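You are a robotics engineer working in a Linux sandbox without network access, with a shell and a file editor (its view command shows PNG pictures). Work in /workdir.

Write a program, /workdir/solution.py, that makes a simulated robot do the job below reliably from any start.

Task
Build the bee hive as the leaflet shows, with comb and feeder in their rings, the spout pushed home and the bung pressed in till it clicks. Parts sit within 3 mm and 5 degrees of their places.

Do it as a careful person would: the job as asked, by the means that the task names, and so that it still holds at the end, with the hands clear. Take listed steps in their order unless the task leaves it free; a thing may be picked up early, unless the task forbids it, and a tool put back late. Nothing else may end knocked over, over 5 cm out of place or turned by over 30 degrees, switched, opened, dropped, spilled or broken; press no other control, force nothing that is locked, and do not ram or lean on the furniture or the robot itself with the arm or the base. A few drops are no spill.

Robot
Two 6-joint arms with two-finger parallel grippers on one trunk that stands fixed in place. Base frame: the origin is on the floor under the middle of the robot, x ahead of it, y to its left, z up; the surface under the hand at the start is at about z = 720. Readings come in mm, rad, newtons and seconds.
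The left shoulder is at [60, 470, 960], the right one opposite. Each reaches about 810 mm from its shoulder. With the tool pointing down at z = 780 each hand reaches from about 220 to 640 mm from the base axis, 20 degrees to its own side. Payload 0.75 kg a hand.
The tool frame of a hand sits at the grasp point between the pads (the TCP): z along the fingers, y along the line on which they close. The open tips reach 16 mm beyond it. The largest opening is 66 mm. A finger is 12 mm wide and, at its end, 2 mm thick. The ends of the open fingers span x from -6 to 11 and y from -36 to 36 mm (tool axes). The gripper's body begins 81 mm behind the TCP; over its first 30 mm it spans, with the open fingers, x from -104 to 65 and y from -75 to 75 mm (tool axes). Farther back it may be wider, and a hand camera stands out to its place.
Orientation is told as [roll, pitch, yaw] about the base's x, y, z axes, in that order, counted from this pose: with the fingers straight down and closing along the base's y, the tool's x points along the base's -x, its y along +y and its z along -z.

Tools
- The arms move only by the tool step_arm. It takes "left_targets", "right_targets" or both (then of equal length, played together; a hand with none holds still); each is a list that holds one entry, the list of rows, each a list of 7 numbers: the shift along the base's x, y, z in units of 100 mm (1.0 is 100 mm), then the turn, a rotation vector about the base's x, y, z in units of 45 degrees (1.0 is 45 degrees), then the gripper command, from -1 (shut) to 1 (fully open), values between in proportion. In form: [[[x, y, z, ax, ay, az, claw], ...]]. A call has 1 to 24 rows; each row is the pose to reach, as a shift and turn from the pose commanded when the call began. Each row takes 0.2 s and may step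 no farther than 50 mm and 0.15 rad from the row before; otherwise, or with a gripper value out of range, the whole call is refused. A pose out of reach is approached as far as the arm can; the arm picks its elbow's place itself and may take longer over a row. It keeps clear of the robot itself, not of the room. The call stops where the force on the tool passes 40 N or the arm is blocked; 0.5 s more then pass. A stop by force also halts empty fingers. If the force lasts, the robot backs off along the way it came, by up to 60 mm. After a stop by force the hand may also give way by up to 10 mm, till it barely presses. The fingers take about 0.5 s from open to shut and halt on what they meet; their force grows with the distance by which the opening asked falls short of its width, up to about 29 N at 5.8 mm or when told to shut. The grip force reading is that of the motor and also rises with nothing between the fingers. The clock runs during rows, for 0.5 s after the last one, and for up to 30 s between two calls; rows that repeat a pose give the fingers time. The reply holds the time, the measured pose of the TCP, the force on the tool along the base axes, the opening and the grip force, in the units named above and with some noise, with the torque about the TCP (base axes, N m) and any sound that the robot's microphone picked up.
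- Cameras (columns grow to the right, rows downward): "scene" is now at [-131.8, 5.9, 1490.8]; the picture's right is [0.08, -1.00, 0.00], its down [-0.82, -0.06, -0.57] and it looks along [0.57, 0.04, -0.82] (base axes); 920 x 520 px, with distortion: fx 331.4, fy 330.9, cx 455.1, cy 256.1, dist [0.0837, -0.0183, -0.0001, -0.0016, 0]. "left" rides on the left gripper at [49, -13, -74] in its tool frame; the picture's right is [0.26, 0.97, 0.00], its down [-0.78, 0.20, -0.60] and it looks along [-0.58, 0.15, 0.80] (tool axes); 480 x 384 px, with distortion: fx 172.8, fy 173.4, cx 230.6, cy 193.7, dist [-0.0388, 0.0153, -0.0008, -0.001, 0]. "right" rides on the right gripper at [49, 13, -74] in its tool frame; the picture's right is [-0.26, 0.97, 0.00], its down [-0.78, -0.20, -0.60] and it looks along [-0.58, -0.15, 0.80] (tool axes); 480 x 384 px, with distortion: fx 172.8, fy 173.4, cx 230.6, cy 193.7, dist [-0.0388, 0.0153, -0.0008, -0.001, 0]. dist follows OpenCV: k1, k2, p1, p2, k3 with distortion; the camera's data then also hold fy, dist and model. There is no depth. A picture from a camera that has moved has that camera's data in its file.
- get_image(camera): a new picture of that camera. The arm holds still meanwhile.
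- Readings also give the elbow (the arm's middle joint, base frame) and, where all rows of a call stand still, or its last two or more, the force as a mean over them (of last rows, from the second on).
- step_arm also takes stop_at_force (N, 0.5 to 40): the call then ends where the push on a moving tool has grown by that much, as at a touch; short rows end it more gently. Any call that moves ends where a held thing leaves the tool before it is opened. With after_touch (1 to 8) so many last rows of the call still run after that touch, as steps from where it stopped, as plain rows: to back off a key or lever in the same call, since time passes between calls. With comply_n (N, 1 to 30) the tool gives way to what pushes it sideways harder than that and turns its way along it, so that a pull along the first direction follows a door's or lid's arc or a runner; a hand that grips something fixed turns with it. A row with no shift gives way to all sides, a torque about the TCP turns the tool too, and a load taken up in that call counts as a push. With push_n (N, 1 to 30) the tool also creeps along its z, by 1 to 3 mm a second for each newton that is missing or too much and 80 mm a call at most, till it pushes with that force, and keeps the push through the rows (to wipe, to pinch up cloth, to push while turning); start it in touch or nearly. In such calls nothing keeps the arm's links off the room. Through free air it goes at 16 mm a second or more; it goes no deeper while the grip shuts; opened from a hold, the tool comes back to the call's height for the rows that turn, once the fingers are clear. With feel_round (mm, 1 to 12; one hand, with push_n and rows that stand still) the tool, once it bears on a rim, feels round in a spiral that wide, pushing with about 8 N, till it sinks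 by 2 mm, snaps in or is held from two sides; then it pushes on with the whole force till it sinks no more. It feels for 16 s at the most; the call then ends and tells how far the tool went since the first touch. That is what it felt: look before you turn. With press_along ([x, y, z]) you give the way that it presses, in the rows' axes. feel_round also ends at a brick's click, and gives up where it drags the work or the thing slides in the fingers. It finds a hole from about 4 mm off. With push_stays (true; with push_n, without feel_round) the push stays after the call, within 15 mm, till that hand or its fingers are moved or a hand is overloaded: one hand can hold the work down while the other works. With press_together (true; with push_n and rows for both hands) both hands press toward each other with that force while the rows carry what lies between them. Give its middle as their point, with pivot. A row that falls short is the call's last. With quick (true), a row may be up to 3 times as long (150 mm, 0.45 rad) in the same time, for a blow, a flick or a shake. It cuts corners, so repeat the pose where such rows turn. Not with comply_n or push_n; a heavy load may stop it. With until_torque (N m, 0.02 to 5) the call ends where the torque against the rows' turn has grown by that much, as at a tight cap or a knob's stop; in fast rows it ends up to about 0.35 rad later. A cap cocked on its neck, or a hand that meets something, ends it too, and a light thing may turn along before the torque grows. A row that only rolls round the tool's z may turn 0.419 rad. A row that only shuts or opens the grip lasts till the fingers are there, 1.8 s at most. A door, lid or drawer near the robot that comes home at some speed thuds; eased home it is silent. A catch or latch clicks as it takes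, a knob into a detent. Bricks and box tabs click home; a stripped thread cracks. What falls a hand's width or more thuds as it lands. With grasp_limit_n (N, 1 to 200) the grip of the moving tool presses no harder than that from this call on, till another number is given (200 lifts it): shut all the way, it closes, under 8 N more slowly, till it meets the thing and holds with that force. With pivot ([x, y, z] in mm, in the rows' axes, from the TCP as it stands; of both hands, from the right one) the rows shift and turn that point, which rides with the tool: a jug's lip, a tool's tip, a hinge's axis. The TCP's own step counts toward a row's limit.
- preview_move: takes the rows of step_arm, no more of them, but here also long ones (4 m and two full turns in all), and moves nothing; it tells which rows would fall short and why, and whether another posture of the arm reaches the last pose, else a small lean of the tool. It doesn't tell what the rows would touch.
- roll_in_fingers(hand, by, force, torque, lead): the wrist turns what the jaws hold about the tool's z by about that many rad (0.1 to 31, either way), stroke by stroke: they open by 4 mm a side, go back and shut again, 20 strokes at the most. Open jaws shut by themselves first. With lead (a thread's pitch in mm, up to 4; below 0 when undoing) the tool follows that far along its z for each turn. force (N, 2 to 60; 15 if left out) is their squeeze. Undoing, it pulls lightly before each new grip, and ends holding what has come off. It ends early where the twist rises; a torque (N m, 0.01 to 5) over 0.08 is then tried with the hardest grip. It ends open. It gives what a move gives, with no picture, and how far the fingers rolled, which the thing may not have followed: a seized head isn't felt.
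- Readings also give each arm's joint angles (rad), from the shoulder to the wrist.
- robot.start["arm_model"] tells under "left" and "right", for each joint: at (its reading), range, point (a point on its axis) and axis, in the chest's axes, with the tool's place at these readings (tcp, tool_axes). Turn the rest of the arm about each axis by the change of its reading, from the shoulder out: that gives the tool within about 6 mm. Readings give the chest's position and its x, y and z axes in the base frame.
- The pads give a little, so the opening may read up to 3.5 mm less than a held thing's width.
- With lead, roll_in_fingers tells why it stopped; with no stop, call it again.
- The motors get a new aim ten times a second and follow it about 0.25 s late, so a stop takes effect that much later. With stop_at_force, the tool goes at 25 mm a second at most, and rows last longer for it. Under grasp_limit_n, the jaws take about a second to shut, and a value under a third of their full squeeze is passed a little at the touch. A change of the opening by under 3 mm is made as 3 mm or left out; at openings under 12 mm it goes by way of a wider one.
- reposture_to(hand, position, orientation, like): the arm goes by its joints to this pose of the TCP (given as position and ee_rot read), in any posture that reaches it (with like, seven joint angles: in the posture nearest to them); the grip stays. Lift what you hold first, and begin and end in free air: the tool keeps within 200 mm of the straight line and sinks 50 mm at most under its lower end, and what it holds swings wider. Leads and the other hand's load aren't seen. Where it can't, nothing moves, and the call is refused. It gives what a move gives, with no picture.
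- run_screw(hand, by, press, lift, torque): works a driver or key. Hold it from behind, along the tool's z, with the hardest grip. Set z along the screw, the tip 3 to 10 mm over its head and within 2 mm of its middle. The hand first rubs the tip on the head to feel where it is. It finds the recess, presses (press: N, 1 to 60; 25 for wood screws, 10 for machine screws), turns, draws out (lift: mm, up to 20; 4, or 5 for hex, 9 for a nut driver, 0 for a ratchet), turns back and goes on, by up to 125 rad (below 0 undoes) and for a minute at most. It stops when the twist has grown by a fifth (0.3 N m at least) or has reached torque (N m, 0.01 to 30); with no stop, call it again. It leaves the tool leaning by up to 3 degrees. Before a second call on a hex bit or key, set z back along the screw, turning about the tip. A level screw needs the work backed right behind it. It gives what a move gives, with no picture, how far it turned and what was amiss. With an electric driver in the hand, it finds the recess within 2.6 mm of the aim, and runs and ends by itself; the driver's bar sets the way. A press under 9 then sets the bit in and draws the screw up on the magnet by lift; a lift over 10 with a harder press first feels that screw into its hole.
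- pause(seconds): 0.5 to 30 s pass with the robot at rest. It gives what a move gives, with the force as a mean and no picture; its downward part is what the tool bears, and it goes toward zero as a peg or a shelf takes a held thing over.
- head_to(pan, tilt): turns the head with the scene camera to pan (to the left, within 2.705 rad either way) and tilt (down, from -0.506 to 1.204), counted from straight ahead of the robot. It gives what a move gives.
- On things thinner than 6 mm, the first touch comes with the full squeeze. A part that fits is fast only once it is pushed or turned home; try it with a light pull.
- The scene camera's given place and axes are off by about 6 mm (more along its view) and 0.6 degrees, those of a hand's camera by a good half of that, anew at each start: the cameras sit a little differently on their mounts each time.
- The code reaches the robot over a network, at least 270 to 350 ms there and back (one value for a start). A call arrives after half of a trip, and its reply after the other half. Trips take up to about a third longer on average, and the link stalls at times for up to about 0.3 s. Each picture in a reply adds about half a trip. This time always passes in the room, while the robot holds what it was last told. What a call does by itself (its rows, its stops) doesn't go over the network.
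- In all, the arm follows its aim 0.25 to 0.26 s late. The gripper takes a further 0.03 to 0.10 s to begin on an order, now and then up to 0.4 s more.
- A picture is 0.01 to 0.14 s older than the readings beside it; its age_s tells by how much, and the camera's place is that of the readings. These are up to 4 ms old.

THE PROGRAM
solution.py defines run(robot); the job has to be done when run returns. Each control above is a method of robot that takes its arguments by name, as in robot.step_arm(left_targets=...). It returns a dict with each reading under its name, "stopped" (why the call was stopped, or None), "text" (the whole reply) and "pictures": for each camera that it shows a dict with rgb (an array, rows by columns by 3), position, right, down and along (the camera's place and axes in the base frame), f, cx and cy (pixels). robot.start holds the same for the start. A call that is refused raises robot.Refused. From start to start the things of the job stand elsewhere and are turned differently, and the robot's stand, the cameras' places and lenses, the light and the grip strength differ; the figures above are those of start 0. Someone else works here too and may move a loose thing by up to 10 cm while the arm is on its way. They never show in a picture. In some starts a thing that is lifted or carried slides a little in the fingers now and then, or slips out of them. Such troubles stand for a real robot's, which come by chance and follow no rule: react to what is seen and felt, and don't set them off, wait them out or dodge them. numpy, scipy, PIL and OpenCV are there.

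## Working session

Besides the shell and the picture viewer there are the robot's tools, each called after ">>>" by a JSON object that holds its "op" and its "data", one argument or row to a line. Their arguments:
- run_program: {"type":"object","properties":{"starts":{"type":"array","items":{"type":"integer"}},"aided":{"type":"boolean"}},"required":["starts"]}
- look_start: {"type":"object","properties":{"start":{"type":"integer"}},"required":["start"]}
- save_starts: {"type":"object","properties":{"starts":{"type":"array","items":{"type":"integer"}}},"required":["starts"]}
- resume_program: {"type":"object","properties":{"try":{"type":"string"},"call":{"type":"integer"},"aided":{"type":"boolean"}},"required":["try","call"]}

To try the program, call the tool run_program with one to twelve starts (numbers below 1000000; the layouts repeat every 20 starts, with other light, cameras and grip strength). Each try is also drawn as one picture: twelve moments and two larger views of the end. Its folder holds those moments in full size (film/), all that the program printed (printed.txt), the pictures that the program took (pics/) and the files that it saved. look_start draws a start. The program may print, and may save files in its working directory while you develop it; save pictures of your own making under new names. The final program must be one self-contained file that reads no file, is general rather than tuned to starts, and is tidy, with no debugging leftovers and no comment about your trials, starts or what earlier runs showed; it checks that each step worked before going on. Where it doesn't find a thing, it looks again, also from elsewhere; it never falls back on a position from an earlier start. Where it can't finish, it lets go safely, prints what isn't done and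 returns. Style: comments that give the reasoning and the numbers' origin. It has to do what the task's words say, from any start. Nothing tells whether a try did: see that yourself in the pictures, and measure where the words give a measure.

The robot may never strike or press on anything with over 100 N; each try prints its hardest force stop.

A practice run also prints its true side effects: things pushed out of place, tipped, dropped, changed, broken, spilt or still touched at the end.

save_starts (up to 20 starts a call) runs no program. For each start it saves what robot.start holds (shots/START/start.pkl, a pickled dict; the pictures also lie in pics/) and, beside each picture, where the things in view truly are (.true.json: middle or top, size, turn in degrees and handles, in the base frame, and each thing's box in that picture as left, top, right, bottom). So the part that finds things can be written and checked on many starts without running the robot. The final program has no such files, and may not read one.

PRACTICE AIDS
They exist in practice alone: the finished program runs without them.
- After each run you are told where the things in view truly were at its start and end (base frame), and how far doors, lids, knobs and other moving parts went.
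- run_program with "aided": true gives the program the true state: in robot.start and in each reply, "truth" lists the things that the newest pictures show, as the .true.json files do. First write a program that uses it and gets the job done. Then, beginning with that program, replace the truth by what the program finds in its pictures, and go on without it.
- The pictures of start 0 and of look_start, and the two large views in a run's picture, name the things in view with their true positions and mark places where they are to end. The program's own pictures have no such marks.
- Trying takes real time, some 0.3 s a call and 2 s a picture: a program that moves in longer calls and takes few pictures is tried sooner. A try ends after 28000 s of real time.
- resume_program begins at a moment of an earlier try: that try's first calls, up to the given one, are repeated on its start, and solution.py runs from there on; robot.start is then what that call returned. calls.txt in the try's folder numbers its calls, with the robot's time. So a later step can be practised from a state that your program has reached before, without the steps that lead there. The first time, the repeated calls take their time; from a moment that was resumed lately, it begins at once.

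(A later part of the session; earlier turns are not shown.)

View /workdir/dev/v.png

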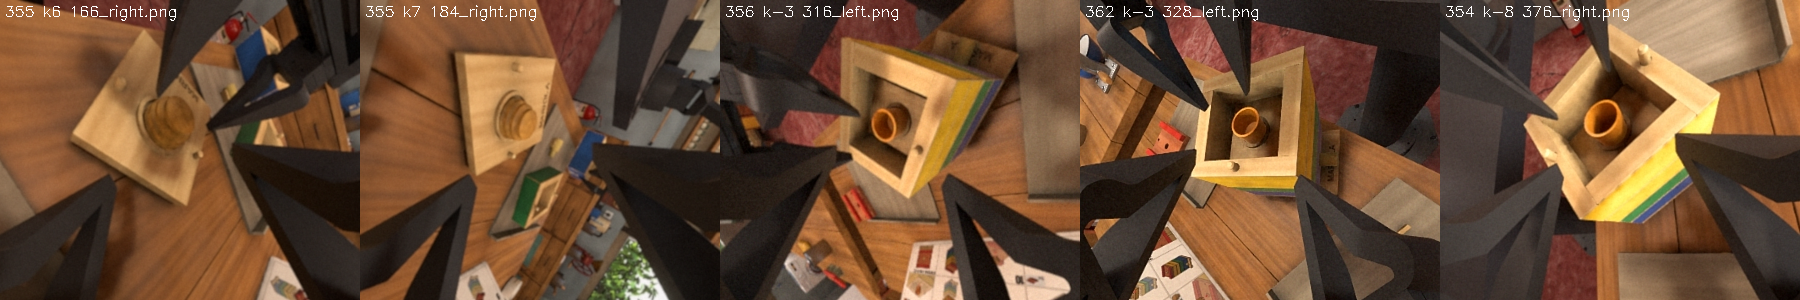

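```bash
cd /workdir/dev; cat mock.py; cat k46.py; cat k50.py; grep -c "" ../runs/045_start342/notes.txt; ls ../runs | grep -E "start(14|34|54|114|214|234|254|274|294|314|334)$"
```

```text
from lib import *
import built,traceback
from scipy.spatial.transform import Rotation as Rot
def layout(s):
    st,W=shot(s)
    for c in ('left','right'):
        for n,T in true_poses(json.load(open(f'/workdir/shots/{s}/pics/000_{c}.true.json'))['things']).items():
            if n not in W and 'yellow' not in n: W[n]=T
    for n in W:
        if 'frame' in n or n=='lid': W[n][2,3]=np.clip(W[n][2,3],720,728)
    return st,W
class Fake:
    class Refused(Exception): pass
    def __init__(s,st): s.start=st; s.T={h:read_pose(st,h) for h in SIDES}; s.o={h:66. for h in SIDES}; s.t=0; s.n=0; s.width=10; s.pics=0; s.low=1e9
    def rep(s):
        r=dict(stopped=None,text='',heard='snap',t=s.t); s.n+=1
        for h in SIDES:
            r[h+'_position']=s.T[h][:3,3]; r[h+'_ee_rot']=Rot.from_matrix((s.T[h]@inv(DOWN))[:3,:3]).as_euler('xyz'); r[h+'_opening']=s.o[h]
            q=inverse(h,s.T[h]); r[h+'_joint angles']=np.insert(q,2,0); r[h+'_wrist_force']=r[h+'_mean force']=np.zeros(3); r[h+'_gripper_force']=0
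        return r
    def head_to(s,**k): return s.rep()
    def pause(s,**k): return s.rep()
    def step_arm(s,**k):
        for h in SIDES:
            rows=k.get(h+'_targets')
            if rows:
                A=s.T[h]; last=A; assert len(rows[0])<=24
                for r in rows[0]:
                    T=pose(rot(np.array(r[3:6])*45*DEG)@A[:3,:3],A[:3,3]+100*np.array(r[:3])); x=twist(inv(last)@T); assert norm(x[:3])<50 and norm(x[3:])<.15,x; last=T; s.t+=.2
                    assert -1<=r[6]<=1
                s.T[h]=last; o=(r[6]+1)*33; s.o[h]=s.width if o==0 else o; s.t+=.8
        return s.rep()
class Pic:
    def __init__(s,c): s.camera=c
class Si:
    def match(s,*a): return (1,None)
    def edges(s,*a): return ([0]*30,1)
def go(s,verbose=False):
    st,W=layout(s)
    if len(W)<12: print(s,'incomplete',set(SHAPES)-set(W))
    Rig.slack=lambda r,s,q:(np.zeros(6),np.full(6,1e-9)); bot=Fake(st)
    def pic(self,c): bot.pics+=1; return Pic(c)
    Rig.picture=pic; World.track=lambda *a:True; World.score=lambda *a:1; World.sight=lambda *a:Si(); World.stand=lambda *a:True
    job=Job(bot); job.world.put('scene camera',None,np.eye(4),spread(1,1))
    for n,T in W.items(): job.world.put(n,None,T,spread(1,1))
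    job.world.search=lambda *a,**k:[]
    def reach(side,name,G,*a,**k):
        bot.width=46 if name=='blue frame' and job.world.parent[name] else 0 if job.world.parent[name] else width_of(name,G); out.append('%s:%s%d'%(name[:3] if 'yel' not in name else 'yel',side[0],np.degrees(np.arccos(min(1,-(job.world.pose(name)@G)[2,2]))).round())); return Job.reach(job,side,name,G,*a,**k)
    def ss(side):
        job.slide(side,job.tool_at('spout',14))
        try: job.push_backed(side); out.append('back %.2f'%COST[-1])
        except NoWay as e: out.append('NOBACK %s'%e)
    job.start_spout=ss
    Rig.press=lambda *a,**k:None
    job.start_bung=lambda side:job.slide(side,job.tool_at('bung',4))
    job.reach=reach; out=[]; t0=time.time()
    extra(job,bot)
    for i,(_,step) in enumerate(job.steps()):
        nm=getattr(step,'args',[None])[0]
        if nm in SHAPES and nm not in W: job.world.put(nm,*SEATS[nm],spread(1,1)); job.built.append(nm); continue
        for n in SEATS:
            if n not in W: job.inspected.add(n)
        try: job.overview(); step()
        except Exception as e:
            out.append('FAIL %s %s'%(i,e if isinstance(e,Setback) and not verbose else traceback.format_exc()[-900:])); break
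        if i==0: job.world.P*=1e-3
        if i>=int(os.environ.get('LAST',99)): break
    print(s,'cpu %.0f sim %.0f calls %d pics %d'%(time.time()-t0,bot.t,bot.n,bot.pics),' '.join(out),flush=True)
COST=[]
_plan=Job.plan
def plan(*a,**k):
    r=_plan(*a,**k); COST.append(r.cost if r else -1); return r
Job.plan=plan
def extra(job,bot): pass
if __name__=='__main__':
    for s in map(int,sys.argv[1:]): go(s,len(sys.argv)==2)
"""colours of parts at true fits"""
from lib import *
out=[]
runs=[d.split('/')[3] for d in sorted(glob.glob('/workdir/runs/0[23]*/log.pkl')) if d.split('/')[3]>='027'][int(sys.argv[1])::2]
for run in runs:
    R=Run(run); casts={}
    calls=[e for e in R.log if e['kind']=='call' and e['rep'].get('truth')]
    def pic(n):
        e,f=R.pics[n]; p=Picture(e['kw']['camera'],dict(e['pic'],rgb=cv2.imread(f)[:,:,::-1]))
        if p.camera not in casts:
            n0=min(k for k,(e2,_) in R.pics.items() if e2['kw']['camera']==p.camera); e0,f0=R.pics[n0]
            p0=Picture(p.camera,dict(e0['pic'],rgb=cv2.imread(f0)[:,:,::-1])); p0.balance(None); casts[p.camera]=p0.cast
        return p,p.balance(casts[p.camera])
    for name in ('spout','bung','feeder','comb'):
        es={e['n']:e for e in R.tracks if e['name']==name and e['ok'] and e['n'] in R.pics}
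        es=list(es.values()); es=es[::max(1,len(es)//6)]
        for e in es:
            tr=[t for c in calls if c['n']==e['n'] for t in c['rep']['truth'] if NAMES.get(t['name'])==name]
            w=R.world(e); T=e['T']; s=SHAPES[name]
            if not tr or norm(apply(w.pose(e['cam']+' camera')@T,s.centre)-tr[0]['centre'])>(40 if e['n']<40 else 15): continue
            p,sh=pic(e['n']); si=w.sight(p,name); eye=inv(T)[:3,3]; P=s.spots[:,:3]
            f=(unit(eye-P)*s.spots[:,3:]).sum(1)-0.15; ok=(f>0)&~s.body.hide(P,eye)&si.shows(T,P)
            if ok.sum()<5: continue
            u,v=np.round(p.pixels(apply(T,P[ok]))).astype(int).T
            out.append((run,e['n'],name,e['cam'],np.c_[sh[0][v,u],sh[1][v,u],sh[2][v,u],p.rgb[v,u,0]>245,f[ok]]))
pickle.dump(out,open(f'k46_{sys.argv[1]}.pkl','wb'))
from lib import *
run,step,name=sys.argv[1].split(':'); j=job_at(run,int(step),-1); w=j.world
T=w.pose(name); print(name,T[:3,3],'axis',T[:3,2],'rest',[np.array_equal(w.rest(name),r) for r in SHAPES[name].rests])
for n in w.parts(): print(n,w.pose(n)[:3,3],round(heading(w.pose(n)[:3,0])))
print('site',j.site()[:3,3])
456
024_start34
025_start34
026_start34
027_start34
028_start54
030_start114
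036_start234
036_start274
037_start274
038_start314
040_start334
```

```bash
cd /workdir/dev; cat drops.py; cat t.py ed.py; cat ../src/e_world.py
```

```text
# ======== practice only: opens the fingers in mid-carry, once for each listed part
DROP = ['comb', 'spout', 'feeder', 'bung', 'flat', 'flat']
DROPPED = set(); RNG = []
class Fumble:
    def __init__(s, rig, robot, side, k): s.rig, s.robot, s.side, s.k = rig, robot, side, k
    def step_arm(s, **kw):
        key = s.side + '_targets'; rows = [list(r) for r in kw[key][0]][:s.k + 2]
        for r in rows[-2:]: r[6] = 2 * min(s.rig.world.opening[s.side] + 25, 66) / 66 - 1
        rows.append(rows[-1]); s.robot.step_arm(**{key: [rows]})
        rep = dict(s.robot.step_arm(**{key: [[[0, 0, 0, 0, 0, 0, -1]] * 3]})); rep['stopped'] = 'injected drop'; note('INJECT', s.rig.held(s.side), s.k)
        return rep
_travel0 = Rig.travel
def _travel(self, side, goal, opening=None):
    if not RNG:
        RNG.append(np.random.default_rng(int(abs(self.robot.start['left_position'][0]) * 10)))
        flats = list(RNG[0].permutation([n for n in SEATS if not SHAPES[n].round]))
        DROP[:] = [flats.pop() if n == 'flat' else n for n in DROP]
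    self.inject = self.held(side) in DROP and self.held(side) not in DROPPED
    try: return _travel0(self, side, goal, opening)
    finally: self.inject = False
Rig.travel = _travel
_command0 = Rig.command
def _command(self, side, commands, hold=0, **options):
    if getattr(self, 'inject', False) and len(commands) > 8:
        self.inject = False; DROPPED.add(self.held(side)); robot = self.robot
        self.robot = Fumble(self, robot, side, int(RNG[0].integers(5, min(len(commands) - 1, 11))))
        try: return _command0(self, side, commands, hold, **options)
        finally: self.robot = robot
    return _command0(self, side, commands, hold, **options)
Rig.command = _command
from ed import *
sub('g_job.py','''away from the other parts and these points, first those near the site.

        Each is a list of the poses in which the part can rest there.
''','''away from the other parts and these points.

        First come those near the site, with room round them and not by the table's
        edge. Each is a list of the poses in which the part can rest there.
''')
sub('g_job.py','''                spots.append((norm(point - site) - 4 * min(room, 55), shift(*point)))
''','''                spots.append((norm(point - site) - 4 * (min(room, 55) + min(point[0] - low[0], 130)), shift(*point)))
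''')
def sub(f,a,b,n=1):
    p='/workdir/'+(f if '/' in f else 'src/'+f); s=open(p).read(); assert s.count(a)>=1 and (n==0 or s.count(a)==n),(f,s.count(a),a[:60]); open(p,'w').write(s.replace(a,b))
def span(f,a,b,new):
    p='/workdir/'+(f if '/' in f else 'src/'+f); s=open(p).read(); i=s.index(a); j=s.index(b,i) if b else len(s); open(p,'w').write(s[:i]+new+s[j:])
# ---------------------------------------------------------------- the estimate

# The joints read wrong by an offset that stays, chiefly in the wrist (the 2 to 6
# degrees of the robot's data), and by a wobble that changes with posture and load.
OFFSET = np.array([1.2, 0.5, 0.5, 3.0, 2.5, 3.0]) * DEG
WOBBLE = np.array([0.03, 0.04, 0.04, 0.07, 0.07, 0.07]) * DEG
FOUND = 0.2         # the least search score that is worth a closer look
GOOD_FIT = 0.38     # share of edges met plus a quarter of the score; wood grain stays below it


class World:
    """A Kalman filter over a tree of frames: tools, cameras and parts.

    Each frame but the tools has a parent (None is the base), a pose in it, and
    six states for a twist of that pose. A held part hangs on its tool, a built
    one on the floor, so a picture of any of them tells about all that it rides on.
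    """

    def __init__(self):
        blocks = [f'{side} {kind}' for side in SIDES for kind in ('offset', 'wobble', 'camera')]
        blocks += ['scene camera', *SHAPES]
        self.slot = {name: slice(6 * i, 6 * i + 6) for i, name in enumerate(blocks)}
        self.P = np.zeros((6 * len(blocks),) * 2)
        self.parent, self.local, self.errors = {}, {}, {}
        self.q, self.opening = {}, {}
        for side in SIDES:
            for kind, sigma in (('offset', OFFSET), ('wobble', WOBBLE)):
                self.errors[f'{side} {kind}'] = np.zeros(6)
                self.loosen(f'{side} {kind}', np.diag(sigma ** 2))

    def parts(self):
        return [name for name in SHAPES if name in self.local]

    def error(self, side):
        return self.errors[f'{side} offset'] + self.errors[f'{side} wobble']

    def joints(self, side):
        return self.q[side] + self.error(side)

    def read(self, side, q):
        """Takes new joint readings. The wobble is renewed over some 0.3 rad of travel."""
        keep = np.exp(-np.abs(q - self.q.get(side, q)).max() / 0.3)
        self.q[side], name = q, f'{side} wobble'
        self.errors[name] *= keep
        self.P[self.slot[name]] *= keep
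        self.P[:, self.slot[name]] *= keep
        self.loosen(name, (1 - keep ** 2) * np.diag(WOBBLE ** 2))

    def locate(self, name):
        """A frame's pose, and its twist about the base's origin by each state."""
        if name is None or name in SIDES:
            T, J = np.eye(4), np.zeros((6, len(self.P)))
            if name:
                T = forward(name, self.joints(name))
                for kind in ('offset', 'wobble'):
                    J[:, self.slot[f'{name} {kind}']] = jacobian(name, self.joints(name))
            return T, J
        T, J = self.locate(self.parent[name])
        T = T @ self.local[name]
        J[:, self.slot[name]] += adjoint(T)
        return T, J

    def pose(self, name):
        return self.locate(name)[0]

    def relative(self, a, b):
        """The pose of b in a, and the twist of b in its own frame by each state."""
        (A, JA), (B, JB) = self.locate(a), self.locate(b)
        return inv(A) @ B, adjoint(inv(B)) @ (JB - JA)

    def doubt(self, a, b):
        J = self.relative(a, b)[1]
        return J @ self.P @ J.T

    def loosen(self, name, covariance):
        self.P[self.slot[name], self.slot[name]] += covariance

    def put(self, name, parent, T, covariance):
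        """Forgets what was known of a frame and starts it anew."""
        self.parent[name], self.local[name] = parent, T
        self.P[self.slot[name]] = self.P[:, self.slot[name]] = 0
        self.loosen(name, covariance)

    def forget(self, name):
        self.local.pop(name, None)
        self.parent.pop(name, None)

    def attach(self, name, parent, covariance):
        """Hangs a part on another frame, where it is now."""
        A = np.eye(len(self.P))
        self.local[name], A[self.slot[name]] = self.relative(parent, name)
        self.parent[name], self.P = parent, A @ self.P @ A.T
        self.loosen(name, covariance)

    def reframe(self, name, T):
        """Moves a part's frame by T within the part, which looks the same that way."""
        A = np.eye(len(self.P))
        A[self.slot[name], self.slot[name]] = adjoint(inv(T))
        self.local[name], self.P = self.local[name] @ T, A @ self.P @ A.T

    def pinch(self, name, side, G):
        """Hangs a part on a hand that has shut on it, aiming at the grasp G.

        The flat pads centre the part and square it up. How it lies in their plane stays open.
        """
        self.attach(name, side, spread((0.5, 3, 0.5), (3, 1, 3), G @ PAD))
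        fixed = [1, 3, 5]

        def measure():
            T, J = self.relative(name, side)
            return twist(inv(T) @ G)[fixed], J[fixed]

        self.update(measure, spread(0.5, (1.2, 0, 0.7))[fixed][:, fixed])

    def slip(self, name, amount):
        """Allows that a part has slid by so many mm: between the pads, or on what it lies on."""
        if self.parent[name] in SIDES:
            slide = spread((1, 0.15, 1), (0.5, 1.2, 0.2), inv(self.local[name]) @ PAD)
        else:
            slide = spread((1, 1, 0), (0, 0, 0.5), inv(self.rest(name)))
        self.loosen(name, amount ** 2 * slide)

    def update(self, measure, R, gate=np.inf):
        """Takes in measure() = (residual, its Jacobian), unless it is too unlikely."""
        total = np.zeros(len(self.P))
        for _ in range(3):
            residual, H = measure()
            innovation = residual + H @ total
            weight = np.linalg.inv(H @ self.P @ H.T + R)
            if not total.any() and innovation @ weight @ innovation > gate:
                return False
            K = self.P @ H.T @ weight
            step = K @ innovation - total
            total += step
            for name in self.errors:
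                self.errors[name] += step[self.slot[name]]
            for name in self.local:
                self.local[name] = self.local[name] @ nudge(step[self.slot[name]])
        A = np.eye(len(self.P)) - K @ H
        self.P = A @ self.P @ A.T + K @ R @ K.T
        return True

    def rest(self, name):
        """The way of resting that a part's pose is nearest to."""
        upright = self.pose(name)[2, 2]
        return min(SHAPES[name].rests, key=lambda rest: abs(rest[2, 2] - upright))

    def footprint(self, name):
        return self.pose(name) @ inv(self.rest(name))

    def area(self):
        """Corners of the table's top as far as the leaflet. The boards lie about its middle."""
        if not all(board in self.local for board in BOARDS):
            return np.array([270.0, -680]), np.array([720.0, 680])
        middle = np.mean([self.pose(board)[:2, 3] for board in BOARDS], 0)
        return middle - (205, 540), middle + (215, 540)

    def ground(self, name, T):
        """The height of the table or board under a part at T; None if that is not sure."""
        if name in BOARDS:
            return TABLE_Z
        points = apply(T, np.vstack([SHAPES[name].centre, SHAPES[name].skin]))
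        for board in BOARDS:
            if board not in self.local:
                return None
            inside = (150, 155) - np.abs(apply(inv(self.pose(board)), points)[:, :2])
            # A hollow frame has no hold under its middle, so at a corner it tips sooner.
            if inside[0].min() > 10 and (inside[0].sum() > 80 or name != 'blue frame'):
                return TABLE_Z + BOARD_H
            if inside.min(1).max() > -5:
                return None
        return TABLE_Z

    def framed(self, point):
        """Whether a point lies between the walls of a frame."""
        return any(norm(self.pose(name)[:2, 3] - point[:2]) < INNER for name in self.parts() if 'frame' in name)

    def aloft(self, name):
        """Whether a part is on something higher than a board, or has fallen into a frame."""
        foot = self.footprint(name)[:3, 3]
        return foot[2] > TABLE_Z + 2 * BOARD_H + 2 or (SHAPES[name].round and self.framed(foot))

    def stand(self, name):
        """Takes in that a loose part stands level on the table or on a board, if it can be so."""
        if SHAPES[name].round and lying(self.pose(name)):
            self.reframe(name, turn(Z, heading(self.pose(name)[2, :3])))
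        if self.aloft(name):
            return
        height, sigma = self.ground(name, self.pose(name)), np.array([0.2, 0.15 * DEG, 0.15 * DEG])
        if height is None:
            height, sigma = TABLE_Z + BOARD_H / 2, np.array([3, 4 * DEG, 4 * DEG])
        elif self.rest(name) is not SHAPES[name].rests[0]:      # a tapered part lies at a slant
            sigma = np.array([1, 6 * DEG, 6 * DEG])

        def measure():
            F, J = self.footprint(name), self.locate(name)[1]
            rise = np.r_[Z, np.cross(F[:3, 3], Z)] @ J
            return np.r_[height - F[2, 3], np.cross(F[:3, 2], Z)[:2]], np.vstack([rise, J[3:5]])

        self.update(measure, np.diag(sigma ** 2), gate=30)

    def groups(self, leave_out=()):
        """Groups for Solids of all parts and arms but the named ones."""
        groups = [(self.pose(name), SHAPES[name].solids)
                  for name in self.parts() if name not in leave_out]
        for side in SIDES:
            if side not in leave_out:
                groups += arm_solids(side, self.joints(side), self.opening[side])
        return groups

    def sight(self, picture, name):
        view = inv(self.pose(f'{picture.camera} camera'))
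        # A board lies under the other parts, and a misplaced one would hide their feet.
        groups = self.groups((name, *BOARDS))
        blockers = Solids([(view @ T, rows) for T, rows in groups])
        return Sight(picture, SHAPES.get(name, FINGERTIPS), blockers)

    def score(self, picture, name, reach=1):
        """How well a picture bears out a part's pose. A half-hidden round part fits any corner."""
        sight, T = self.sight(picture, name), self.relative(f'{picture.camera} camera', name)[0]
        return sight.match(T, reach)[0] * (sight.edges(T)[1] if sight.shape.round else 1)

    def track(self, picture, name, untwin=False):
        """Fits a part near its expected pose and takes that in; tells whether it could.

        Given a hand's name it fits the open fingertips, which places that hand's camera.
        """
        camera, sight = f'{picture.camera} camera', self.sight(picture, name)
        shape = sight.shape
        T, doubt = self.relative(camera, name)[0], self.doubt(camera, name)
        centre = apply(T, shape.centre)
        about = adjoint(shift(*-shape.centre))
        sigma = np.sqrt((about @ doubt @ about.T).diagonal())
        reach = 3 * sigma[:3].max() * picture.K[0, 0] / norm(centre)
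        starts = [T] + (sight.hunt(T, doubt + spread(0.1, 0.1), int(min(reach, 45))) if reach > 3 else [])

        def merit(fit):
            x = twist(inv(T) @ fit[0])
            surprise = x @ np.linalg.solve(doubt + spread(0.5, 0.5), x)
            return fit[3] * min(1, 3 * sight.edges(fit[0])[1]) - 0.002 * surprise

        T, information, pull, met = max((sight.fit(U, 4 * doubt + spread(0.5, 0.5)) for U in starts), key=merit)
        rows, share = sight.edges(T)
        if len(rows) < 15 or (share < 0.2 and reach > 12):
            return False
        # Few edges and a wide hunt both make a chance fit likelier.
        needed = GOOD_FIT + max(0, 4 / len(rows) - 0.06) + 0.04 * (reach > 12 and not shape.round)
        if met + 0.25 * sight.match(T, 0)[0] < needed:
            return False
        if untwin:
            T, information, pull = self.untwin(sight, name, T, information, pull)
        R = np.linalg.inv(information + np.linalg.inv(spread(200, 200)))
        pull = R @ pull

        def measure():
            expected, J = self.relative(camera, name)
            return twist(inv(expected) @ T) + pull, J

        # However many edges there are, blur and shading shift them all by a part of
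        # a pixel. That much doubt stays across the view, and in proportion along it.
        bias = (0.15 if picture.camera in SIDES else 0.4) * norm(centre) / picture.K[0, 0]
        # The shape's own errors add to it, and in a partial view no errors cancel.
        bias = np.hypot(bias, shape.blur) / min(1, 2 * share)
        depth = np.r_[T[:3, :3].T @ centre, 0 * Z] * bias / shape.radius
        R += np.outer(depth, depth) + spread(bias, (1 + shape.round) * bias / shape.radius / DEG,
                                             shift(*rows[:, :3].mean(0)))
        if name in SIDES:       # the fingertips' own outline is known no better than this
            R += spread(0.4, 0.3)
        return self.update(measure, R, gate=35)

    def follow(self, picture, names, slider, amounts):
        """Tracks parts that ride on the slider. While none fits, it allows for ever more of a slide."""
        P = self.P.copy()
        for amount in amounts:
            self.slip(slider, amount)
            if any([self.track(picture, name) for name in names]):
                return True
        self.P = P
        return False

    def untwin(self, sight, name, T, information, pull):
        """Turns a part round if its pegs or its entrance show better that way."""
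        shape = SHAPES[name]
        twins = [shift(*shape.centre) @ turn(Z, angle) @ shift(*-shape.centre) for angle in shape.twins]
        support, twin = max(((sight.support(T @ twin), twin) for twin in twins),
                            key=first, default=(-np.inf, None))
        if support < sight.support(T) + 2:
            return T, information, pull
        self.reframe(name, twin)
        return sight.fit(T @ twin, spread(3, 3), (2, 1.5))[:3]

    def scan(self, picture, name, rest, height, circles, under=()):
        """Looks for a part resting so at this height, within the circles (middle, radius).

        Gives pairs of a score and a pose, the best first. Only the parts under it may overlap it.
        """
        shape, sight = SHAPES[name], self.sight(picture, name)
        camera = self.pose(f'{picture.camera} camera')
        view, middle = inv(camera), apply(rest, shape.centre)
        taken = [(inv(self.pose(other)), SHAPES[other]) for other in self.parts()
                 if other not in (name, *under) and (other in BOARDS) == (name in BOARDS)]
        low, high = self.area()
        yaws = shape.yaws if abs(rest[2, 2]) > 0.99 else range(0, 360, 20 if shape.round else 10)

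        def placed(spot, yaw):
            return shift(*spot[:2], height) @ turn(Z, yaw) @ shift(*-middle[:2], 0) @ rest

        def within(spot, margin=0):
            return all(norm(spot[:2] - point[:2]) < radius + margin for point, radius in circles)

        def attempt(spot, yaw, reach):
            score, T = sight.match(view @ placed(spot, yaw), reach)
            ray = camera[:3, :3] @ apply(T, shape.centre)
            spot = camera[:3, 3] + ray * (height + middle[2] - camera[2, 3]) / ray[2]
            gaps = [norm(np.maximum(np.abs(apply(into, spot) - other.centre) - other.half, 0))
                    for into, other in taken]
            free = min(gaps, default=np.inf) > 0.5 * shape.radius
            return score * (free and within(spot) and (low < spot[:2]).all() and (spot[:2] < high).all()), spot, yaw

        # Within a tile of a ninth of the camera's height the perspective hardly
        # changes, so there the part's picture can simply be shifted about.
        tile = max(20, (camera[2, 3] - height) / 9)
        found = []
        for spot in grid(*map(np.arange, low, high + tile / 2, (tile, tile)), [height + middle[2]]):
            seen = apply(view, spot)
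            if not within(spot, tile) or not picture.within(picture.pixels(seen)) or seen[2] < 0.5 * norm(seen):
                continue
            reach = int(min(0.65 * tile * picture.K[0, 0] / seen[2], 30))
            if sight.evidence(view @ placed(spot, yaws[0]), reach)[1].max() > 0.25:
                found.append(max((attempt(spot, yaw, reach) for yaw in yaws), key=first))
        found.sort(key=first, reverse=True)
        steps = (-5, -2.5, 0, 2.5, 5) if len(yaws) > 1 else (0,)
        results = []
        for _, spot, yaw in found[:8]:
            _, spot, yaw = max((attempt(spot, yaw + step, 4) for step in steps), key=first)
            score, spot, yaw = max((attempt(spot, yaw + twin, 1) for twin in (0, *shape.twins)), key=first)
            results.append((score, placed(spot, yaw)))
        return sorted(results, key=first, reverse=True)

    def search(self, picture, name, circles=(), toppled=False, dropped=False):
        """Like scan(), on the table. A toppled part may rest in any way.

        A dropped one may also be on other parts, or on edge beside the hive if it is flat.
        """
        shape, table = SHAPES[name], TABLE_Z + (name not in BOARDS) * BOARD_H / 2
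        if not (toppled or dropped):
            return self.scan(picture, name, shape.rests[0], table, circles)
        hive = [part for part in self.parts() if part == 'floor' or self.parent[part] not in (None, *SIDES)]
        places = [(table, circles)]
        for other in set(self.parts()) - {name} if dropped else ():
            # The frames look alike from above. One that still shows well has no other lying on it.
            if shape.round or other in hive or self.score(picture, other, 6) < 1.5 * FOUND:
                point = self.pose(other)[:3, 3]
                places += [(point[2] + level, [*circles, (point, 80)], hive if other in hive else [other])
                           for level in SHAPES[other].levels]
        others, points = Solids(self.groups((name, *BOARDS))), np.vstack([shape.skin, shape.body.centre])

        def finds(rests, places, overlap):
            found = []
            for rest, place in itertools.product(rests, places):
                found += [(score, T) for score, T in self.scan(picture, name, rest, *place)
                          if score > FOUND and others.distance(apply(T, points)).min() > -overlap][:2]
            return sorted(found, key=first, reverse=True)

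        found = finds(shape.rests, places, 6)
        if shape.round or name == 'floor' or (found and found[0][0] > 1.5 * FOUND):
            return found
        on_edge = [turn(X, tilt) @ shift(0, HALF, 0) @ turn(Z, angle)
                   for tilt in (30, 50, 70, 90) for angle in (0, 90)[:1 + (name == 'lid')]]
        return found[:2] + finds(on_edge, [(table, [*circles, (self.pose('floor')[:3, 3], 200)], hive)], np.inf)
```

```bash
cd /workdir/dev; cat > cov.py <<'E'
"""cov.py run step name [case x y rest yaw]: can the part be brought to its seat from there? planning only"""
from lib import *
import copy
def teleport(j):
    w=j.world; trace=[]
    def pick(name,plan): trace.append('%s:%s%d'%(name[:3],plan.side[0],np.degrees(np.arccos(min(1,-(w.pose(name)@plan.grasp)[2,2])))))
    def set_down(side,name,goal): w.put(name,None,goal,spread(1,1))
    j.pick=pick; j.set_down=set_down; j.make_sure_of=lambda n:None
    return trace
def trial(j0,name,x,y,r,yaw):
    j=Job.__new__(Job); j.__dict__=copy.deepcopy({k:v for k,v in j0.__dict__.items() if k!='robot'}); w=j.world
    for side in SIDES: w.q[side]=inverse(side,PARK[side])-w.error(side)
    rest=SHAPES[name].rests[r]; T=shift(x,y,0)@turn(Z,yaw)@rest
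    h=w.ground(name,T); T=shift(0,0,724 if h is None else h)@T
    w.put(name,None,T,spread(1,1))
    if Solids(w.groups((name,*BOARDS,*SIDES))).distance(apply(T,SHAPES[name].skin)).min()<0.5: return None,[]
    trace=teleport(j); goal=j.seat(name)@shift(0,0,4*(name=='bung'))
    try: p=j.make_handy(name,alike(name,goal),BEFORE[name]*goal[:3,2]); trace.append(p.side[0]); return len(trace),trace
    except Setback as e: return (0 if j.plan(name,grasps(name)) else -1),trace
if __name__=='__main__':
    run,step,name=sys.argv[1:4]; j=job_at(run,int(step),0); w=j.world; c=w.pose('floor')[:3,3]; low,high=w.area(); print('hive',c,'area',low,high)
    if len(sys.argv)>5:
        t=time.time(); print(trial(j,name,*map(int,sys.argv[4:8])),time.time()-t)
    else:
        rng=np.random.default_rng(0)
        for r in map(int,sys.argv[4].split(',')):
            print('rest',r)
            for x in np.arange(high[0]-20,low[0],-45):
                row=''
                for y in np.arange(c[1]+240,c[1]-241,-60):
                    n,_=trial(j,name,x,y,r,rng.uniform(0,360)); row+='  '+('.' if n is None else 'X' if n<0 else 'x' if n==0 else str(n))
                print('%4d'%x,row,flush=True)
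E
export OMP_NUM_THREADS=1 OPENBLAS_NUM_THREADS=1; python3 cov.py 040_start334 11 bung 673 63 3 0; python3 cov.py 040_start334 11 bung 673 63 0 0
```

```text
hive [456.8   32.18 719.99] area [ 337.19 -503.15] [757.19 576.85]
(-1, []) 0.21976113319396973
hive [456.8   32.18 719.99] area [ 337.19 -503.15] [757.19 576.85]
(-1, []) 0.33953142166137695
```

```bash
cd /workdir/dev; export OMP_NUM_THREADS=1 OPENBLAS_NUM_THREADS=1; (timeout 560 python3 cov.py 040_start334 11 bung 0,3 > o1 2>&1 &) ; timeout 560 python3 cov.py 040_start334 11 bung 1 > o2 2>&1; sleep 20; cat o1 o2
```

```text
hive [456.8   32.18 719.99] area [ 337.19 -503.15] [757.19 576.85]
rest 0
 737   1  X  X  X  X  X  X  X  X
 692   X  X  X  X  X  X  X  X  X
 647   1  1  1  1  X  X  1  1  1
 602   1  1  1  1  X  X  1  1  1
 557   1  1  1  1  X  1  1  1  1
 512   1  1  1  X  .  X  1  1  1
 467   1  1  1  .  .  .  1  1  1
 422   1  1  1  .  .  .  1  1  1
 377   1  1  1  .  .  1  1  1  1
rest 3
 737   X  X  X  X  X  X  X  X  X
 692   X  X  X  X  X  X  X  X  X
 647   3  x  x  3  X  X  X  2  2
hive [456.8   32.18 719.99] area [ 337.19 -503.15] [757.19 576.85]
rest 1
 737   X  X  X  X  X  X  X  X  X
 692   X  X  X  X  X  X  X  X  X
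 647   2  2  X  x  X  X  2  2  1
 602   1  2  x  X  X  1  X  2  2
```

```bash
cd /workdir/dev; sleep 120; cat o1 o2; cat > cov2.py <<'E'
"""is there any grasp, with the present set (P), only with a rich set (r), or none (X)?"""
from cov import *
def rich(name):
    z, upturned = {'comb': (17.5, 12), 'feeder': (19, 12), 'bung': (21.5, 15), 'spout': (37, 27)}[name]
    L=range(-64,65,8); A=range(0,360,10)
    ways=[grasp((0,0,z),a,l) for a in A for l in L]
    ways+=[grasp((0,0,upturned),a,l+180)@shift(0,0,-2.5) for a in A for l in L]
    ways+=[shift(1,0,z)@turn(Y,90)@grasp(0*Z,a,l) for a in (0,180) for l in range(-64,65,4)]
    return ways+grasps(name)
run,step,name=sys.argv[1:4]; j0=job_at(run,int(step),0); w=j0.world; c=w.pose('floor')[:3,3]; low,high=w.area()
for side in SIDES: w.q[side]=inverse(side,PARK[side])-w.error(side)
rng=np.random.default_rng(0); G0,G1=grasps(name),rich(name)
for r in map(int,sys.argv[4].split(',')):
    print('rest',r)
    for x in np.arange(high[0]-20,c[0],-22):
        row=''
        for y in np.arange(c[1]+240,c[1]-241,-40):
            T=shift(x,y,0)@turn(Z,rng.uniform(0,360))@SHAPES[name].rests[r]; h=w.ground(name,T); T=shift(0,0,724 if h is None else h)@T; w.put(name,None,T,spread(1,1))
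            if Solids(w.groups((name,*BOARDS,*SIDES))).distance(apply(T,SHAPES[name].skin)).min()<0.5: row+=' .'; continue
            row+=' '+('P' if j0.plan(name,G0) else 'r' if j0.plan(name,G1) else 'X')
        print('%4d'%x,row,flush=True)
E
pkill -f cov.py; export OMP_NUM_THREADS=1 OPENBLAS_NUM_THREADS=1; (timeout 430 python3 cov2.py 040_start334 11 bung 0,3 > o3 2>&1 &) ; timeout 430 python3 cov2.py 040_start334 11 bung 1,2 > o4 2>&1; cat o3 o4
```

```text
hive [456.8   32.18 719.99] area [ 337.19 -503.15] [757.19 576.85]
rest 0
 737   1  X  X  X  X  X  X  X  X
 692   X  X  X  X  X  X  X  X  X
 647   1  1  1  1  X  X  1  1  1
 602   1  1  1  1  X  X  1  1  1
 557   1  1  1  1  X  1  1  1  1
 512   1  1  1  X  .  X  1  1  1
 467   1  1  1  .  .  .  1  1  1
 422   1  1  1  .  .  .  1  1  1
 377   1  1  1  .  .  1  1  1  1
rest 3
 737   X  X  X  X  X  X  X  X  X
 692   X  X  X  X  X  X  X  X  X
 647   3  x  x  3  X  X  X  2  2
hive [456.8   32.18 719.99] area [ 337.19 -503.15] [757.19 576.85]
rest 1
 737   X  X  X  X  X  X  X  X  X
 692   X  X  X  X  X  X  X  X  X
 647   2  2  X  x  X  X  2  2  1
 602   1  2  x  X  X  1  X  2  2
rest 0
 737  P X X X X X X X X X X X X
 715  P X X X X X X X X X X X X
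 693  X X r X X X X X X X X X X
 671  r X r P r X X X X X P P P
 649  P P P P P X X X X P P P P
 627  P P P P P P X X r P P P P
 605  P P P P P P X X P P P P P
 583  P P P P P r X X P P P P P
 561  P P P P P r X X P P P P P
 539  P P P P P P . X P P P P P
 517  P P P P P . . . P P P P P
 495  P P P P X . . . P P P P P
 473  P P P P . . . . . P P P P
rest 3
 737  X X X X X X X X X X X X X
 715  X X X X X X X X X X X X X
 693  X X X X X X X X X X X X X
 671  P r X r X X X X X X P P P
 649  P P X P P X X X X r P P P
 627  P P X P P r X X P P P P P
 605  P P X P P P X X P P P P P
 583  P P X P P r X X P P P P P
 561  P P P P P P X X P P P P P
 539  P P P P P r . X P P P P P
 517  P P P P P . . . P P P P P
 495  P P P P X . . . P P P P P
 473  P P P P . . . . . P P P P
rest 1
 737  X X X X X X X X X X X X X
 715  X X X X X X X X X X X X X
 693  X X X X X X X X X X X X X
 671  X X X X X X X X X X P P P
 649  P P r P r X X X X X P P P
 627  P P P P P X X X X X P P P
 605  P P X r P X X X r P P P P
 583  P P P P X X X X X P P P P
 561  P P P X P X X X P P P P P
 539  P P P P X X . X P P P P P
 517  P P P P r . . . P P P P P
 495  P P P P X . . . X P P P P
 473  P P P r . . . . . P P P P
rest 2
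 737  X X X X X X X X X X X X X
 715  X X X X X X X X X X X X X
 693  X X X X X X X X X X X X X
 671  X X X X X X X X X X X X X
 649  P P X P X X X X X X r P r
 627  P P X P X X X X X X X P P
 605  P P P P P X X X X X P P r
 583  P P P r r X X X X X P r P
 561  P P P P X X X X r r P P P
 539  P P P P X X . X X X P P P
 517  P P P r P . . . X X P P P
 495  P P P P X . . . X r P P P
 473  P P P X . . . . . P P P P
```

```bash
cd /workdir; cat src/c_vision.py
```

```text
# ---------------------------------------------------------------- pictures

DIRECTIONS = 12     # edge directions are told apart in steps of 15 degrees
HIDDEN = 0.15       # the evidence granted to an edge that is out of sight, about that of wood grain
BORDER = 60         # px of empty margin round the evidence maps


def geometric_mean(maps, reach):
    return np.prod(maps, 0) ** (1 / len(maps)) if maps else np.zeros((2 * reach + 1,) * 2)


class Picture:
    """A camera's picture and the evidence of edges and colours in it."""

    def __init__(self, camera, data):
        self.camera = camera
        self.rgb = np.asarray(data['rgb'], np.float32)
        self.size = np.array(self.rgb.shape[1::-1])
        self.K = np.array([[data['f'], 0, data['cx']], [0, data['fy'], data['cy']], [0, 0, 1]])
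        self.dist = np.array(data['dist'], float)
        u, _, v = np.linalg.svd(np.array([data['right'], data['down'], data['along']]).T)
        self.told = pose(u @ v, data['position'])
        self.maps = self.cast = None

    def pixels(self, points):
        """Projects points of the camera's frame; those behind it land far outside."""
        xy = points[..., :2] / np.maximum(points[..., 2:], 1e-3)
        x, y = xy[..., 0], xy[..., 1]
        r2 = np.minimum(x * x + y * y, 3)
        k1, k2, p1, p2 = self.dist[:4]
        gain = 1 + k1 * r2 + k2 * r2 * r2
        bent = np.stack([x * gain + 2 * p1 * x * y + p2 * (r2 + 2 * x * x),
                         y * gain + 2 * p2 * x * y + p1 * (r2 + 2 * y * y)], -1)
        return bent * self.K.diagonal()[:2] + self.K[:2, 2]

    def ray(self, uv):
        xy = cv2.undistortPoints(np.reshape(uv, (1, 1, 2)).astype(float), self.K, self.dist)
        return unit(np.r_[xy.ravel(), 1])

    def within(self, uv):
        return ((uv > 3) & (uv < self.size - 4)).all(-1)

    def sample(self, uv):
        uv = uv.astype(np.float32)
        return cv2.remap(self.rgb, uv[..., 0], uv[..., 1], cv2.INTER_CUBIC,
                         borderMode=cv2.BORDER_REPLICATE)

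    def balance(self, guess):
        """Finds the cast, by which the table's tint is off. Gives hue, saturation and brightness without it.

        The cast is the commonest offset near the guess. A view of the whole table
        needs no guess: beside the grey boards the table makes up its redder half.
        """
        log = np.log(cv2.GaussianBlur(self.rgb, (0, 0), 0.6) + 10)
        tints = np.dstack([log[..., 1] - log[..., 0], log[..., 2] - log[..., 0], log.mean(2)])
        table = grid(range(300, 720, 10), range(-600, 600, 10), [TABLE_Z])
        uv = self.pixels(apply(inv(self.told), table))
        u, v = uv[self.within(uv)].astype(int).T
        offsets = tints[v, u] - TABLE_TINT
        if guess is None:
            guess = np.median(offsets[offsets[:, 1] <= np.median(offsets[:, 1])], 0)
        self.cast = guess
        for _ in range(8):
            weight = np.exp(-0.5 * (((offsets - self.cast) / (0.07, 0.15, 0.3)) ** 2).sum(1))
            self.cast = guess + weight @ (offsets - guess) / (weight.sum() + 5)
        a, b, brightness = np.moveaxis(tints - np.float32(self.cast), 2, 0)
        return np.degrees(np.arctan2(b, a)), np.hypot(a, b), brightness

    def prepare(self, cast):
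        """One map of 0 to 1 for each edge direction, then one for each colour."""
        log = cv2.GaussianBlur(np.log(self.rgb + 12), (0, 0), 0.9)
        gx, gy = cv2.Sobel(log, -1, 1, 0) / 8, cv2.Sobel(log, -1, 0, 1) / 8
        xx, xy, yy = (gx * gx).sum(2), (gx * gy).sum(2), (gy * gy).sum(2)
        maps = []
        for a in np.arange(DIRECTIONS) * np.pi / DIRECTIONS:
            c, s = float(np.cos(a)), float(np.sin(a))
            across = np.maximum(xx * c * c + 2 * xy * c * s + yy * s * s, 0)
            edge = np.maximum(np.sqrt(across) - 1.5 * np.sqrt(np.abs(xx + yy - across)), 0)
            maps.append(cv2.GaussianBlur(edge / (edge + 0.05), (0, 0), 0.9))
        shades = self.balance(cast)
        # Where the red is burnt out, hue and saturation tell little.
        trust = np.where(self.rgb[..., 0] > 245, 0.25, 1).astype(np.float32)
        for mean, scatter in COLOURS.values():
            hue, saturation, brightness = ((wrap(shade - m) / s) ** 2 for shade, m, s in zip(shades, mean, scatter))
            off = trust ** 2 * (hue + saturation) + brightness
            maps.append(1 / (1 + (off / 6) ** 2))
        self.maps = np.pad(np.array(maps), ((0, 0), (BORDER, BORDER), (BORDER, BORDER)))

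    def edge_offsets(self, uv, normal, reach):
        """How far along each normal the likeliest edge lies, and its weight."""
        steps = np.arange(-reach - 1, reach + 1.01, 0.5)
        across = uv[:, None] + steps[:, None] * normal[:, None]
        along = (normal[:, ::-1] * (1, -1))[:, None]
        profile = sum(self.sample(across + k * along) for k in (-1, 0, 1)) / 3
        slope, steps = norm(profile[:, 2:] - profile[:, :-2]), steps[2:-2]
        before, middle, after = slope[:, :-2], slope[:, 1:-1], slope[:, 2:]
        peaks = (middle >= before) & (middle > after) & (middle > 3)    # 3: the grain
        merit = peaks * np.sqrt(middle) * np.exp(-(steps / reach) ** 2)
        best = np.arange(len(uv)), merit.argmax(1)
        a, b, c = before[best], middle[best], after[best]
        offset = steps[best[1]] + 0.25 * (a - c) / np.minimum(a - 2 * b + c, -1e-6)
        return np.where(peaks[best], offset, 0), peaks[best] * b / (b + 8)


class Sight:
    """One shape in one picture. Poses are the part's, in the camera's frame."""

    def __init__(self, picture, shape, blockers):
        self.picture, self.shape, self.blockers = picture, shape, blockers

    def shows(self, T, points):
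        seen = apply(T, points)
        return self.picture.within(self.picture.pixels(seen)) & ~self.blockers.hide(seen, 0 * Z)

    def edges(self, T):
        """The edges in view, and their share of those that the part turns to us."""
        rows = self.shape.outline(inv(T)[:3, 3])
        shown = self.shows(T, rows[:, :3])
        return rows[shown], shown.mean() if len(rows) else 0

    def project(self, T, rows):
        uv = self.picture.pixels(apply(T, rows[:, :3]))
        along = unit(self.picture.pixels(apply(T, rows[:, :3] + 0.2 * rows[:, 3:])) - uv)
        return uv, along[:, ::-1] * (-1, 1)

    def evidence(self, T, reach):
        """Mean edge and colour evidence for all shifts of up to reach px."""
        shape, picture = self.shape, self.picture
        windows = sliding_window_view(picture.maps, (2 * reach + 1,) * 2, (1, 2))

        def mean(channel, uv, weight):
            u, v = (np.round(uv).astype(int) + BORDER - reach).T
            return np.tensordot(np.float32(weight / weight.sum()), windows[channel, v, u], 1)

        rows, share = self.edges(T)
        uv, normal = self.project(T, rows)
        direction = np.round(np.arctan2(normal[:, 1], normal[:, 0]) / np.pi * DIRECTIONS)
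        direction = direction.astype(int) % DIRECTIONS
        # A round part's outline has to be there all round, or any corner would pass for it.
        u, v = (uv - picture.pixels(apply(T, shape.centre))).T
        sectors = [np.arctan2(v, u) // (np.pi / 4) == k for k in range(-4, 4)] if shape.round else [direction >= 0]
        edge = geometric_mean([mean(direction[these], uv[these], np.ones(these.sum())) if these.sum() > 1
                               else np.full(windows.shape[-2:], HIDDEN) for these in sectors], reach)
        # A few edges would match anything, so over half hidden counts against a pose.
        edge *= min(1, 2 * share)
        eye, points = inv(T)[:3, 3], shape.spots[:, :3]
        facing = (unit(eye - points) * shape.spots[:, 3:]).sum(1) - 0.15
        shown = (facing > 0) & self.shows(T, points) & ~shape.body.hide(points, eye)
        # Likewise each colour that should show has to be there.
        groups = [(index, shown & (shape.spot_colours == index)) for index in np.unique(shape.spot_colours)]
        return edge, geometric_mean([mean(DIRECTIONS + index, picture.pixels(apply(T, points[these])), facing[these])
                                     for index, these in groups if facing[these].sum() > 1], reach)

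    def match(self, T, reach):
        """The best shift of the pose across the picture, as (score, pose)."""
        edge, colour = self.evidence(T, reach)
        score = edge * (0.1 + colour)
        v, u = np.unravel_index(score.argmax(), score.shape)
        centre = apply(T, self.shape.centre)
        there = self.picture.ray(self.picture.pixels(centre) + (u - reach, v - reach))
        return score[v, u], pose(aligning(centre, there)) @ T

    def support(self, T):
        """Edges that are found speak for a pose, edges that are missing against it."""
        return (self.evidence(T, 1)[0].max() - 0.25) * len(self.edges(T)[0])

    def hunt(self, T, doubt, reach):
        """The likeliest few poses within the doubt: random tries, ever closer round the best."""
        root, rng = np.linalg.cholesky(doubt), np.random.default_rng(0)
        centre, best = self.shape.centre, [T]
        for scale, reach in ((1, reach), (0.8, min(reach, 10)), (0.5, 5), (0.3, 3))[:2 + 2 * (reach > 8)]:
            tries = list(best)
            for seed in itertools.islice(itertools.cycle(best), 28):
                U = seed @ nudge(scale * root @ rng.standard_normal(6))
                tries.append(pose(aligning(apply(U, centre), apply(seed, centre))) @ U)
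            best = [U for _, U in sorted((self.match(U, reach) for U in tries), key=first)[-4:]]
        return best

    def fit(self, T, doubt, reaches=(4, 3, 2, 1.5, 1.5)):
        """Fits the edges, starting at T; doubt is the covariance that ties the fit to T.

        Gives the pose, the information that the edges alone hold about a twist
        of it (matrix and vector), and the share of the edges that were met.
        """
        start, tie = T, np.linalg.inv(doubt)
        for reach in reaches:
            rows, _ = self.edges(T)
            if len(rows) < 12:
                return T, np.zeros((6, 6)), np.zeros(6), 0
            points = rows[:, :3]
            uv, normal = self.project(T, rows)
            offset, strength = self.picture.edge_offsets(uv, normal, reach)
            slope = np.stack([((self.picture.pixels(apply(T, points + 0.1 * e)) - uv) * normal).sum(1)
                              for e in np.eye(3)], 1) / 0.1
            J = np.c_[slope, np.cross(points, slope)]
            J[:, 5] *= not self.shape.round
            back, x = twist(inv(T) @ start), np.zeros(6)
            for _ in range(4):
                # Neighbouring points err alike: all count as 30 points of 0.3 px.
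                met = strength / (1 + ((offset - J @ x) / (0.35 * reach)) ** 2) ** 2
                weighted = J.T * met * min(1, 30 / len(rows)) / 0.3 ** 2
                x = np.linalg.solve(weighted @ J + tie, weighted @ offset + tie @ back)
            T = T @ nudge(x)
        return T, weighted @ J, weighted @ (offset - J @ x), met.mean()
```

```bash
cd /workdir/dev; grep -l -i -E "stiff|lag" *.py | head -20; head -30 $(grep -l "lag.pkl" *.py | head -2) | cut -c1-170; grep -n -i "stiffness" ../src_022/*.py | head
```

```text
all.py
built.py
d3.py
d5.py
d7.py
d8.py
f4.py
final_046.py
fs.py
g5.py
g6.py
h1.py
k15.py
k16.py
k17.py
k21.py
k25.py
lib.py
p5.py
rp.py
from lib import *
np.set_printoptions(precision=1,suppress=True,linewidth=220,formatter={'float':lambda x:'%6.1f'%x})
D=[]
for r in ('013_start7','013_start12','013_start3'):
    L=[e for e in Run(r).log if e['kind']=='drive']
    for side in SIDES:
        k=0
        for e in L:
            if e['side']!=side: continue
            big=np.abs(e['path'][-1]-e['q0']).max()>.5; k=0 if big else k+1
            p=np.vstack([e['q0'],e['path']]); d=p[-1]-p[-2]
            T,A=forward(side,e['q1']),forward(side,p[-1]); load=(norm(links(side,e['q1'])[0][3,:2]-SHOULDER[side][:2])/550)**2
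            D.append(dict(r=r,side=side,k=k,err=T[:3,3]-A[:3,3],qerr=e['q1']-p[-1],d=d,tot=p[-1]-p[0],lag=e['aim1']-e['q1'],load=load,q=e['q1']))
pickle.dump(D,open('lag.pkl','wb'))
for k in range(7):
    E_=[x for x in D if x['k']==k]; print(k,len(E_),'err rms',np.sqrt((np.array([x['err'] for x in E_])**2).mean(0)),'mean',np.mean([x['err'] for x in E_],0),'overshoot m
W,H=420,300; im=np.full((H*2,W*3,3),255,np.uint8)
cols={'013_start7':(200,0,0),'013_start12':(0,150,0),'013_start3':(0,0,220)}
for j in range(6):
    ox,oy=j%3*W,j//3*H; sc=3 if j in(1,2) else 7; c=oy+H//2-(40 if j in (1,2) else 0)
    for v in range(-40,41,10):
        if 0<c-v*sc-oy<H: cv2.line(im,(ox,c-v*sc),(ox+W-10,c-v*sc),(200,200,200) if v else (0,0,0)); cv2.putText(im,str(v),(ox,c-v*sc),0,.35,(0,0,0))
    for x in D:
        if x['k']==0 or abs(x['tot'][j])<3e-3: continue
        cv2.putText(im,'+' if x['d'][j]>0 else 'o',(int(ox+30+x['load']*330),int(c-x['lag'][j]*1e3*sc+4)),0,.35,cols[x['r']])
cv2.imwrite('v.png',im)
../src_022/f_rig.py:3:STIFFNESS = np.array([120, 190, 190, 90, 90, 60]) * 1e3     # N mm per rad of lag
../src_022/f_rig.py:142:            bend = WEIGHT[name] * jacobian(side, q, centre)[2] / STIFFNESS
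../src_022/f_rig.py:193:        lead = torque / STIFFNESS
```

```bash
cd /workdir/dev; grep -n -i -E "torque|wrist_force" d*.py f*.py g*.py h*.py p*.py k1[0-9].py k2[0-9].py 2>/dev/null | grep -v final_046 | cut -c1-190 | head -20
```

```text
d10.py:6:        print(e['n'],s[0],'t%.1f'%r['t'],len(rows),'d',(rows[-1,:3]*100).round(1),(rows[-1,3:6]*45).round(1),'p',r[s+'_position'],'F',r[s+'_wrist_force'],'o',r[s+'_opening'],r[s+'_g
p3.py:25:                print(h,cum,np.round(b.pose(h)[0]-p,1),b.last[h+'_wrist_force'],b.last[h+'_joint angles'])
p4.py:12:            q=ik(h,*b.pose(h))-q0; log.append((h,tag,cs[-1],q,b.last['t'],b.last[h+'_wrist_force']))
p5.py:42:        press.append((c,ik(h,*b.pose(h)),l[h+'_wrist_force'],l[h+'_ft_torque'])); print(p,b.pose(h)[0],l[h+'_wrist_force'],l[h+'_ft_torque'],l['stopped'])
k10.py:10:                if o and norm(r[:2])<15 and r[2]<21 and any(o[0] in k for k in e['kw']): rows.append('%d(%d,%d,%d t%d F%.0f)'%(e['n'],r[0],r[1],r[2]-2,b['tilt'],e['rep'][o[0]+'_wri
```

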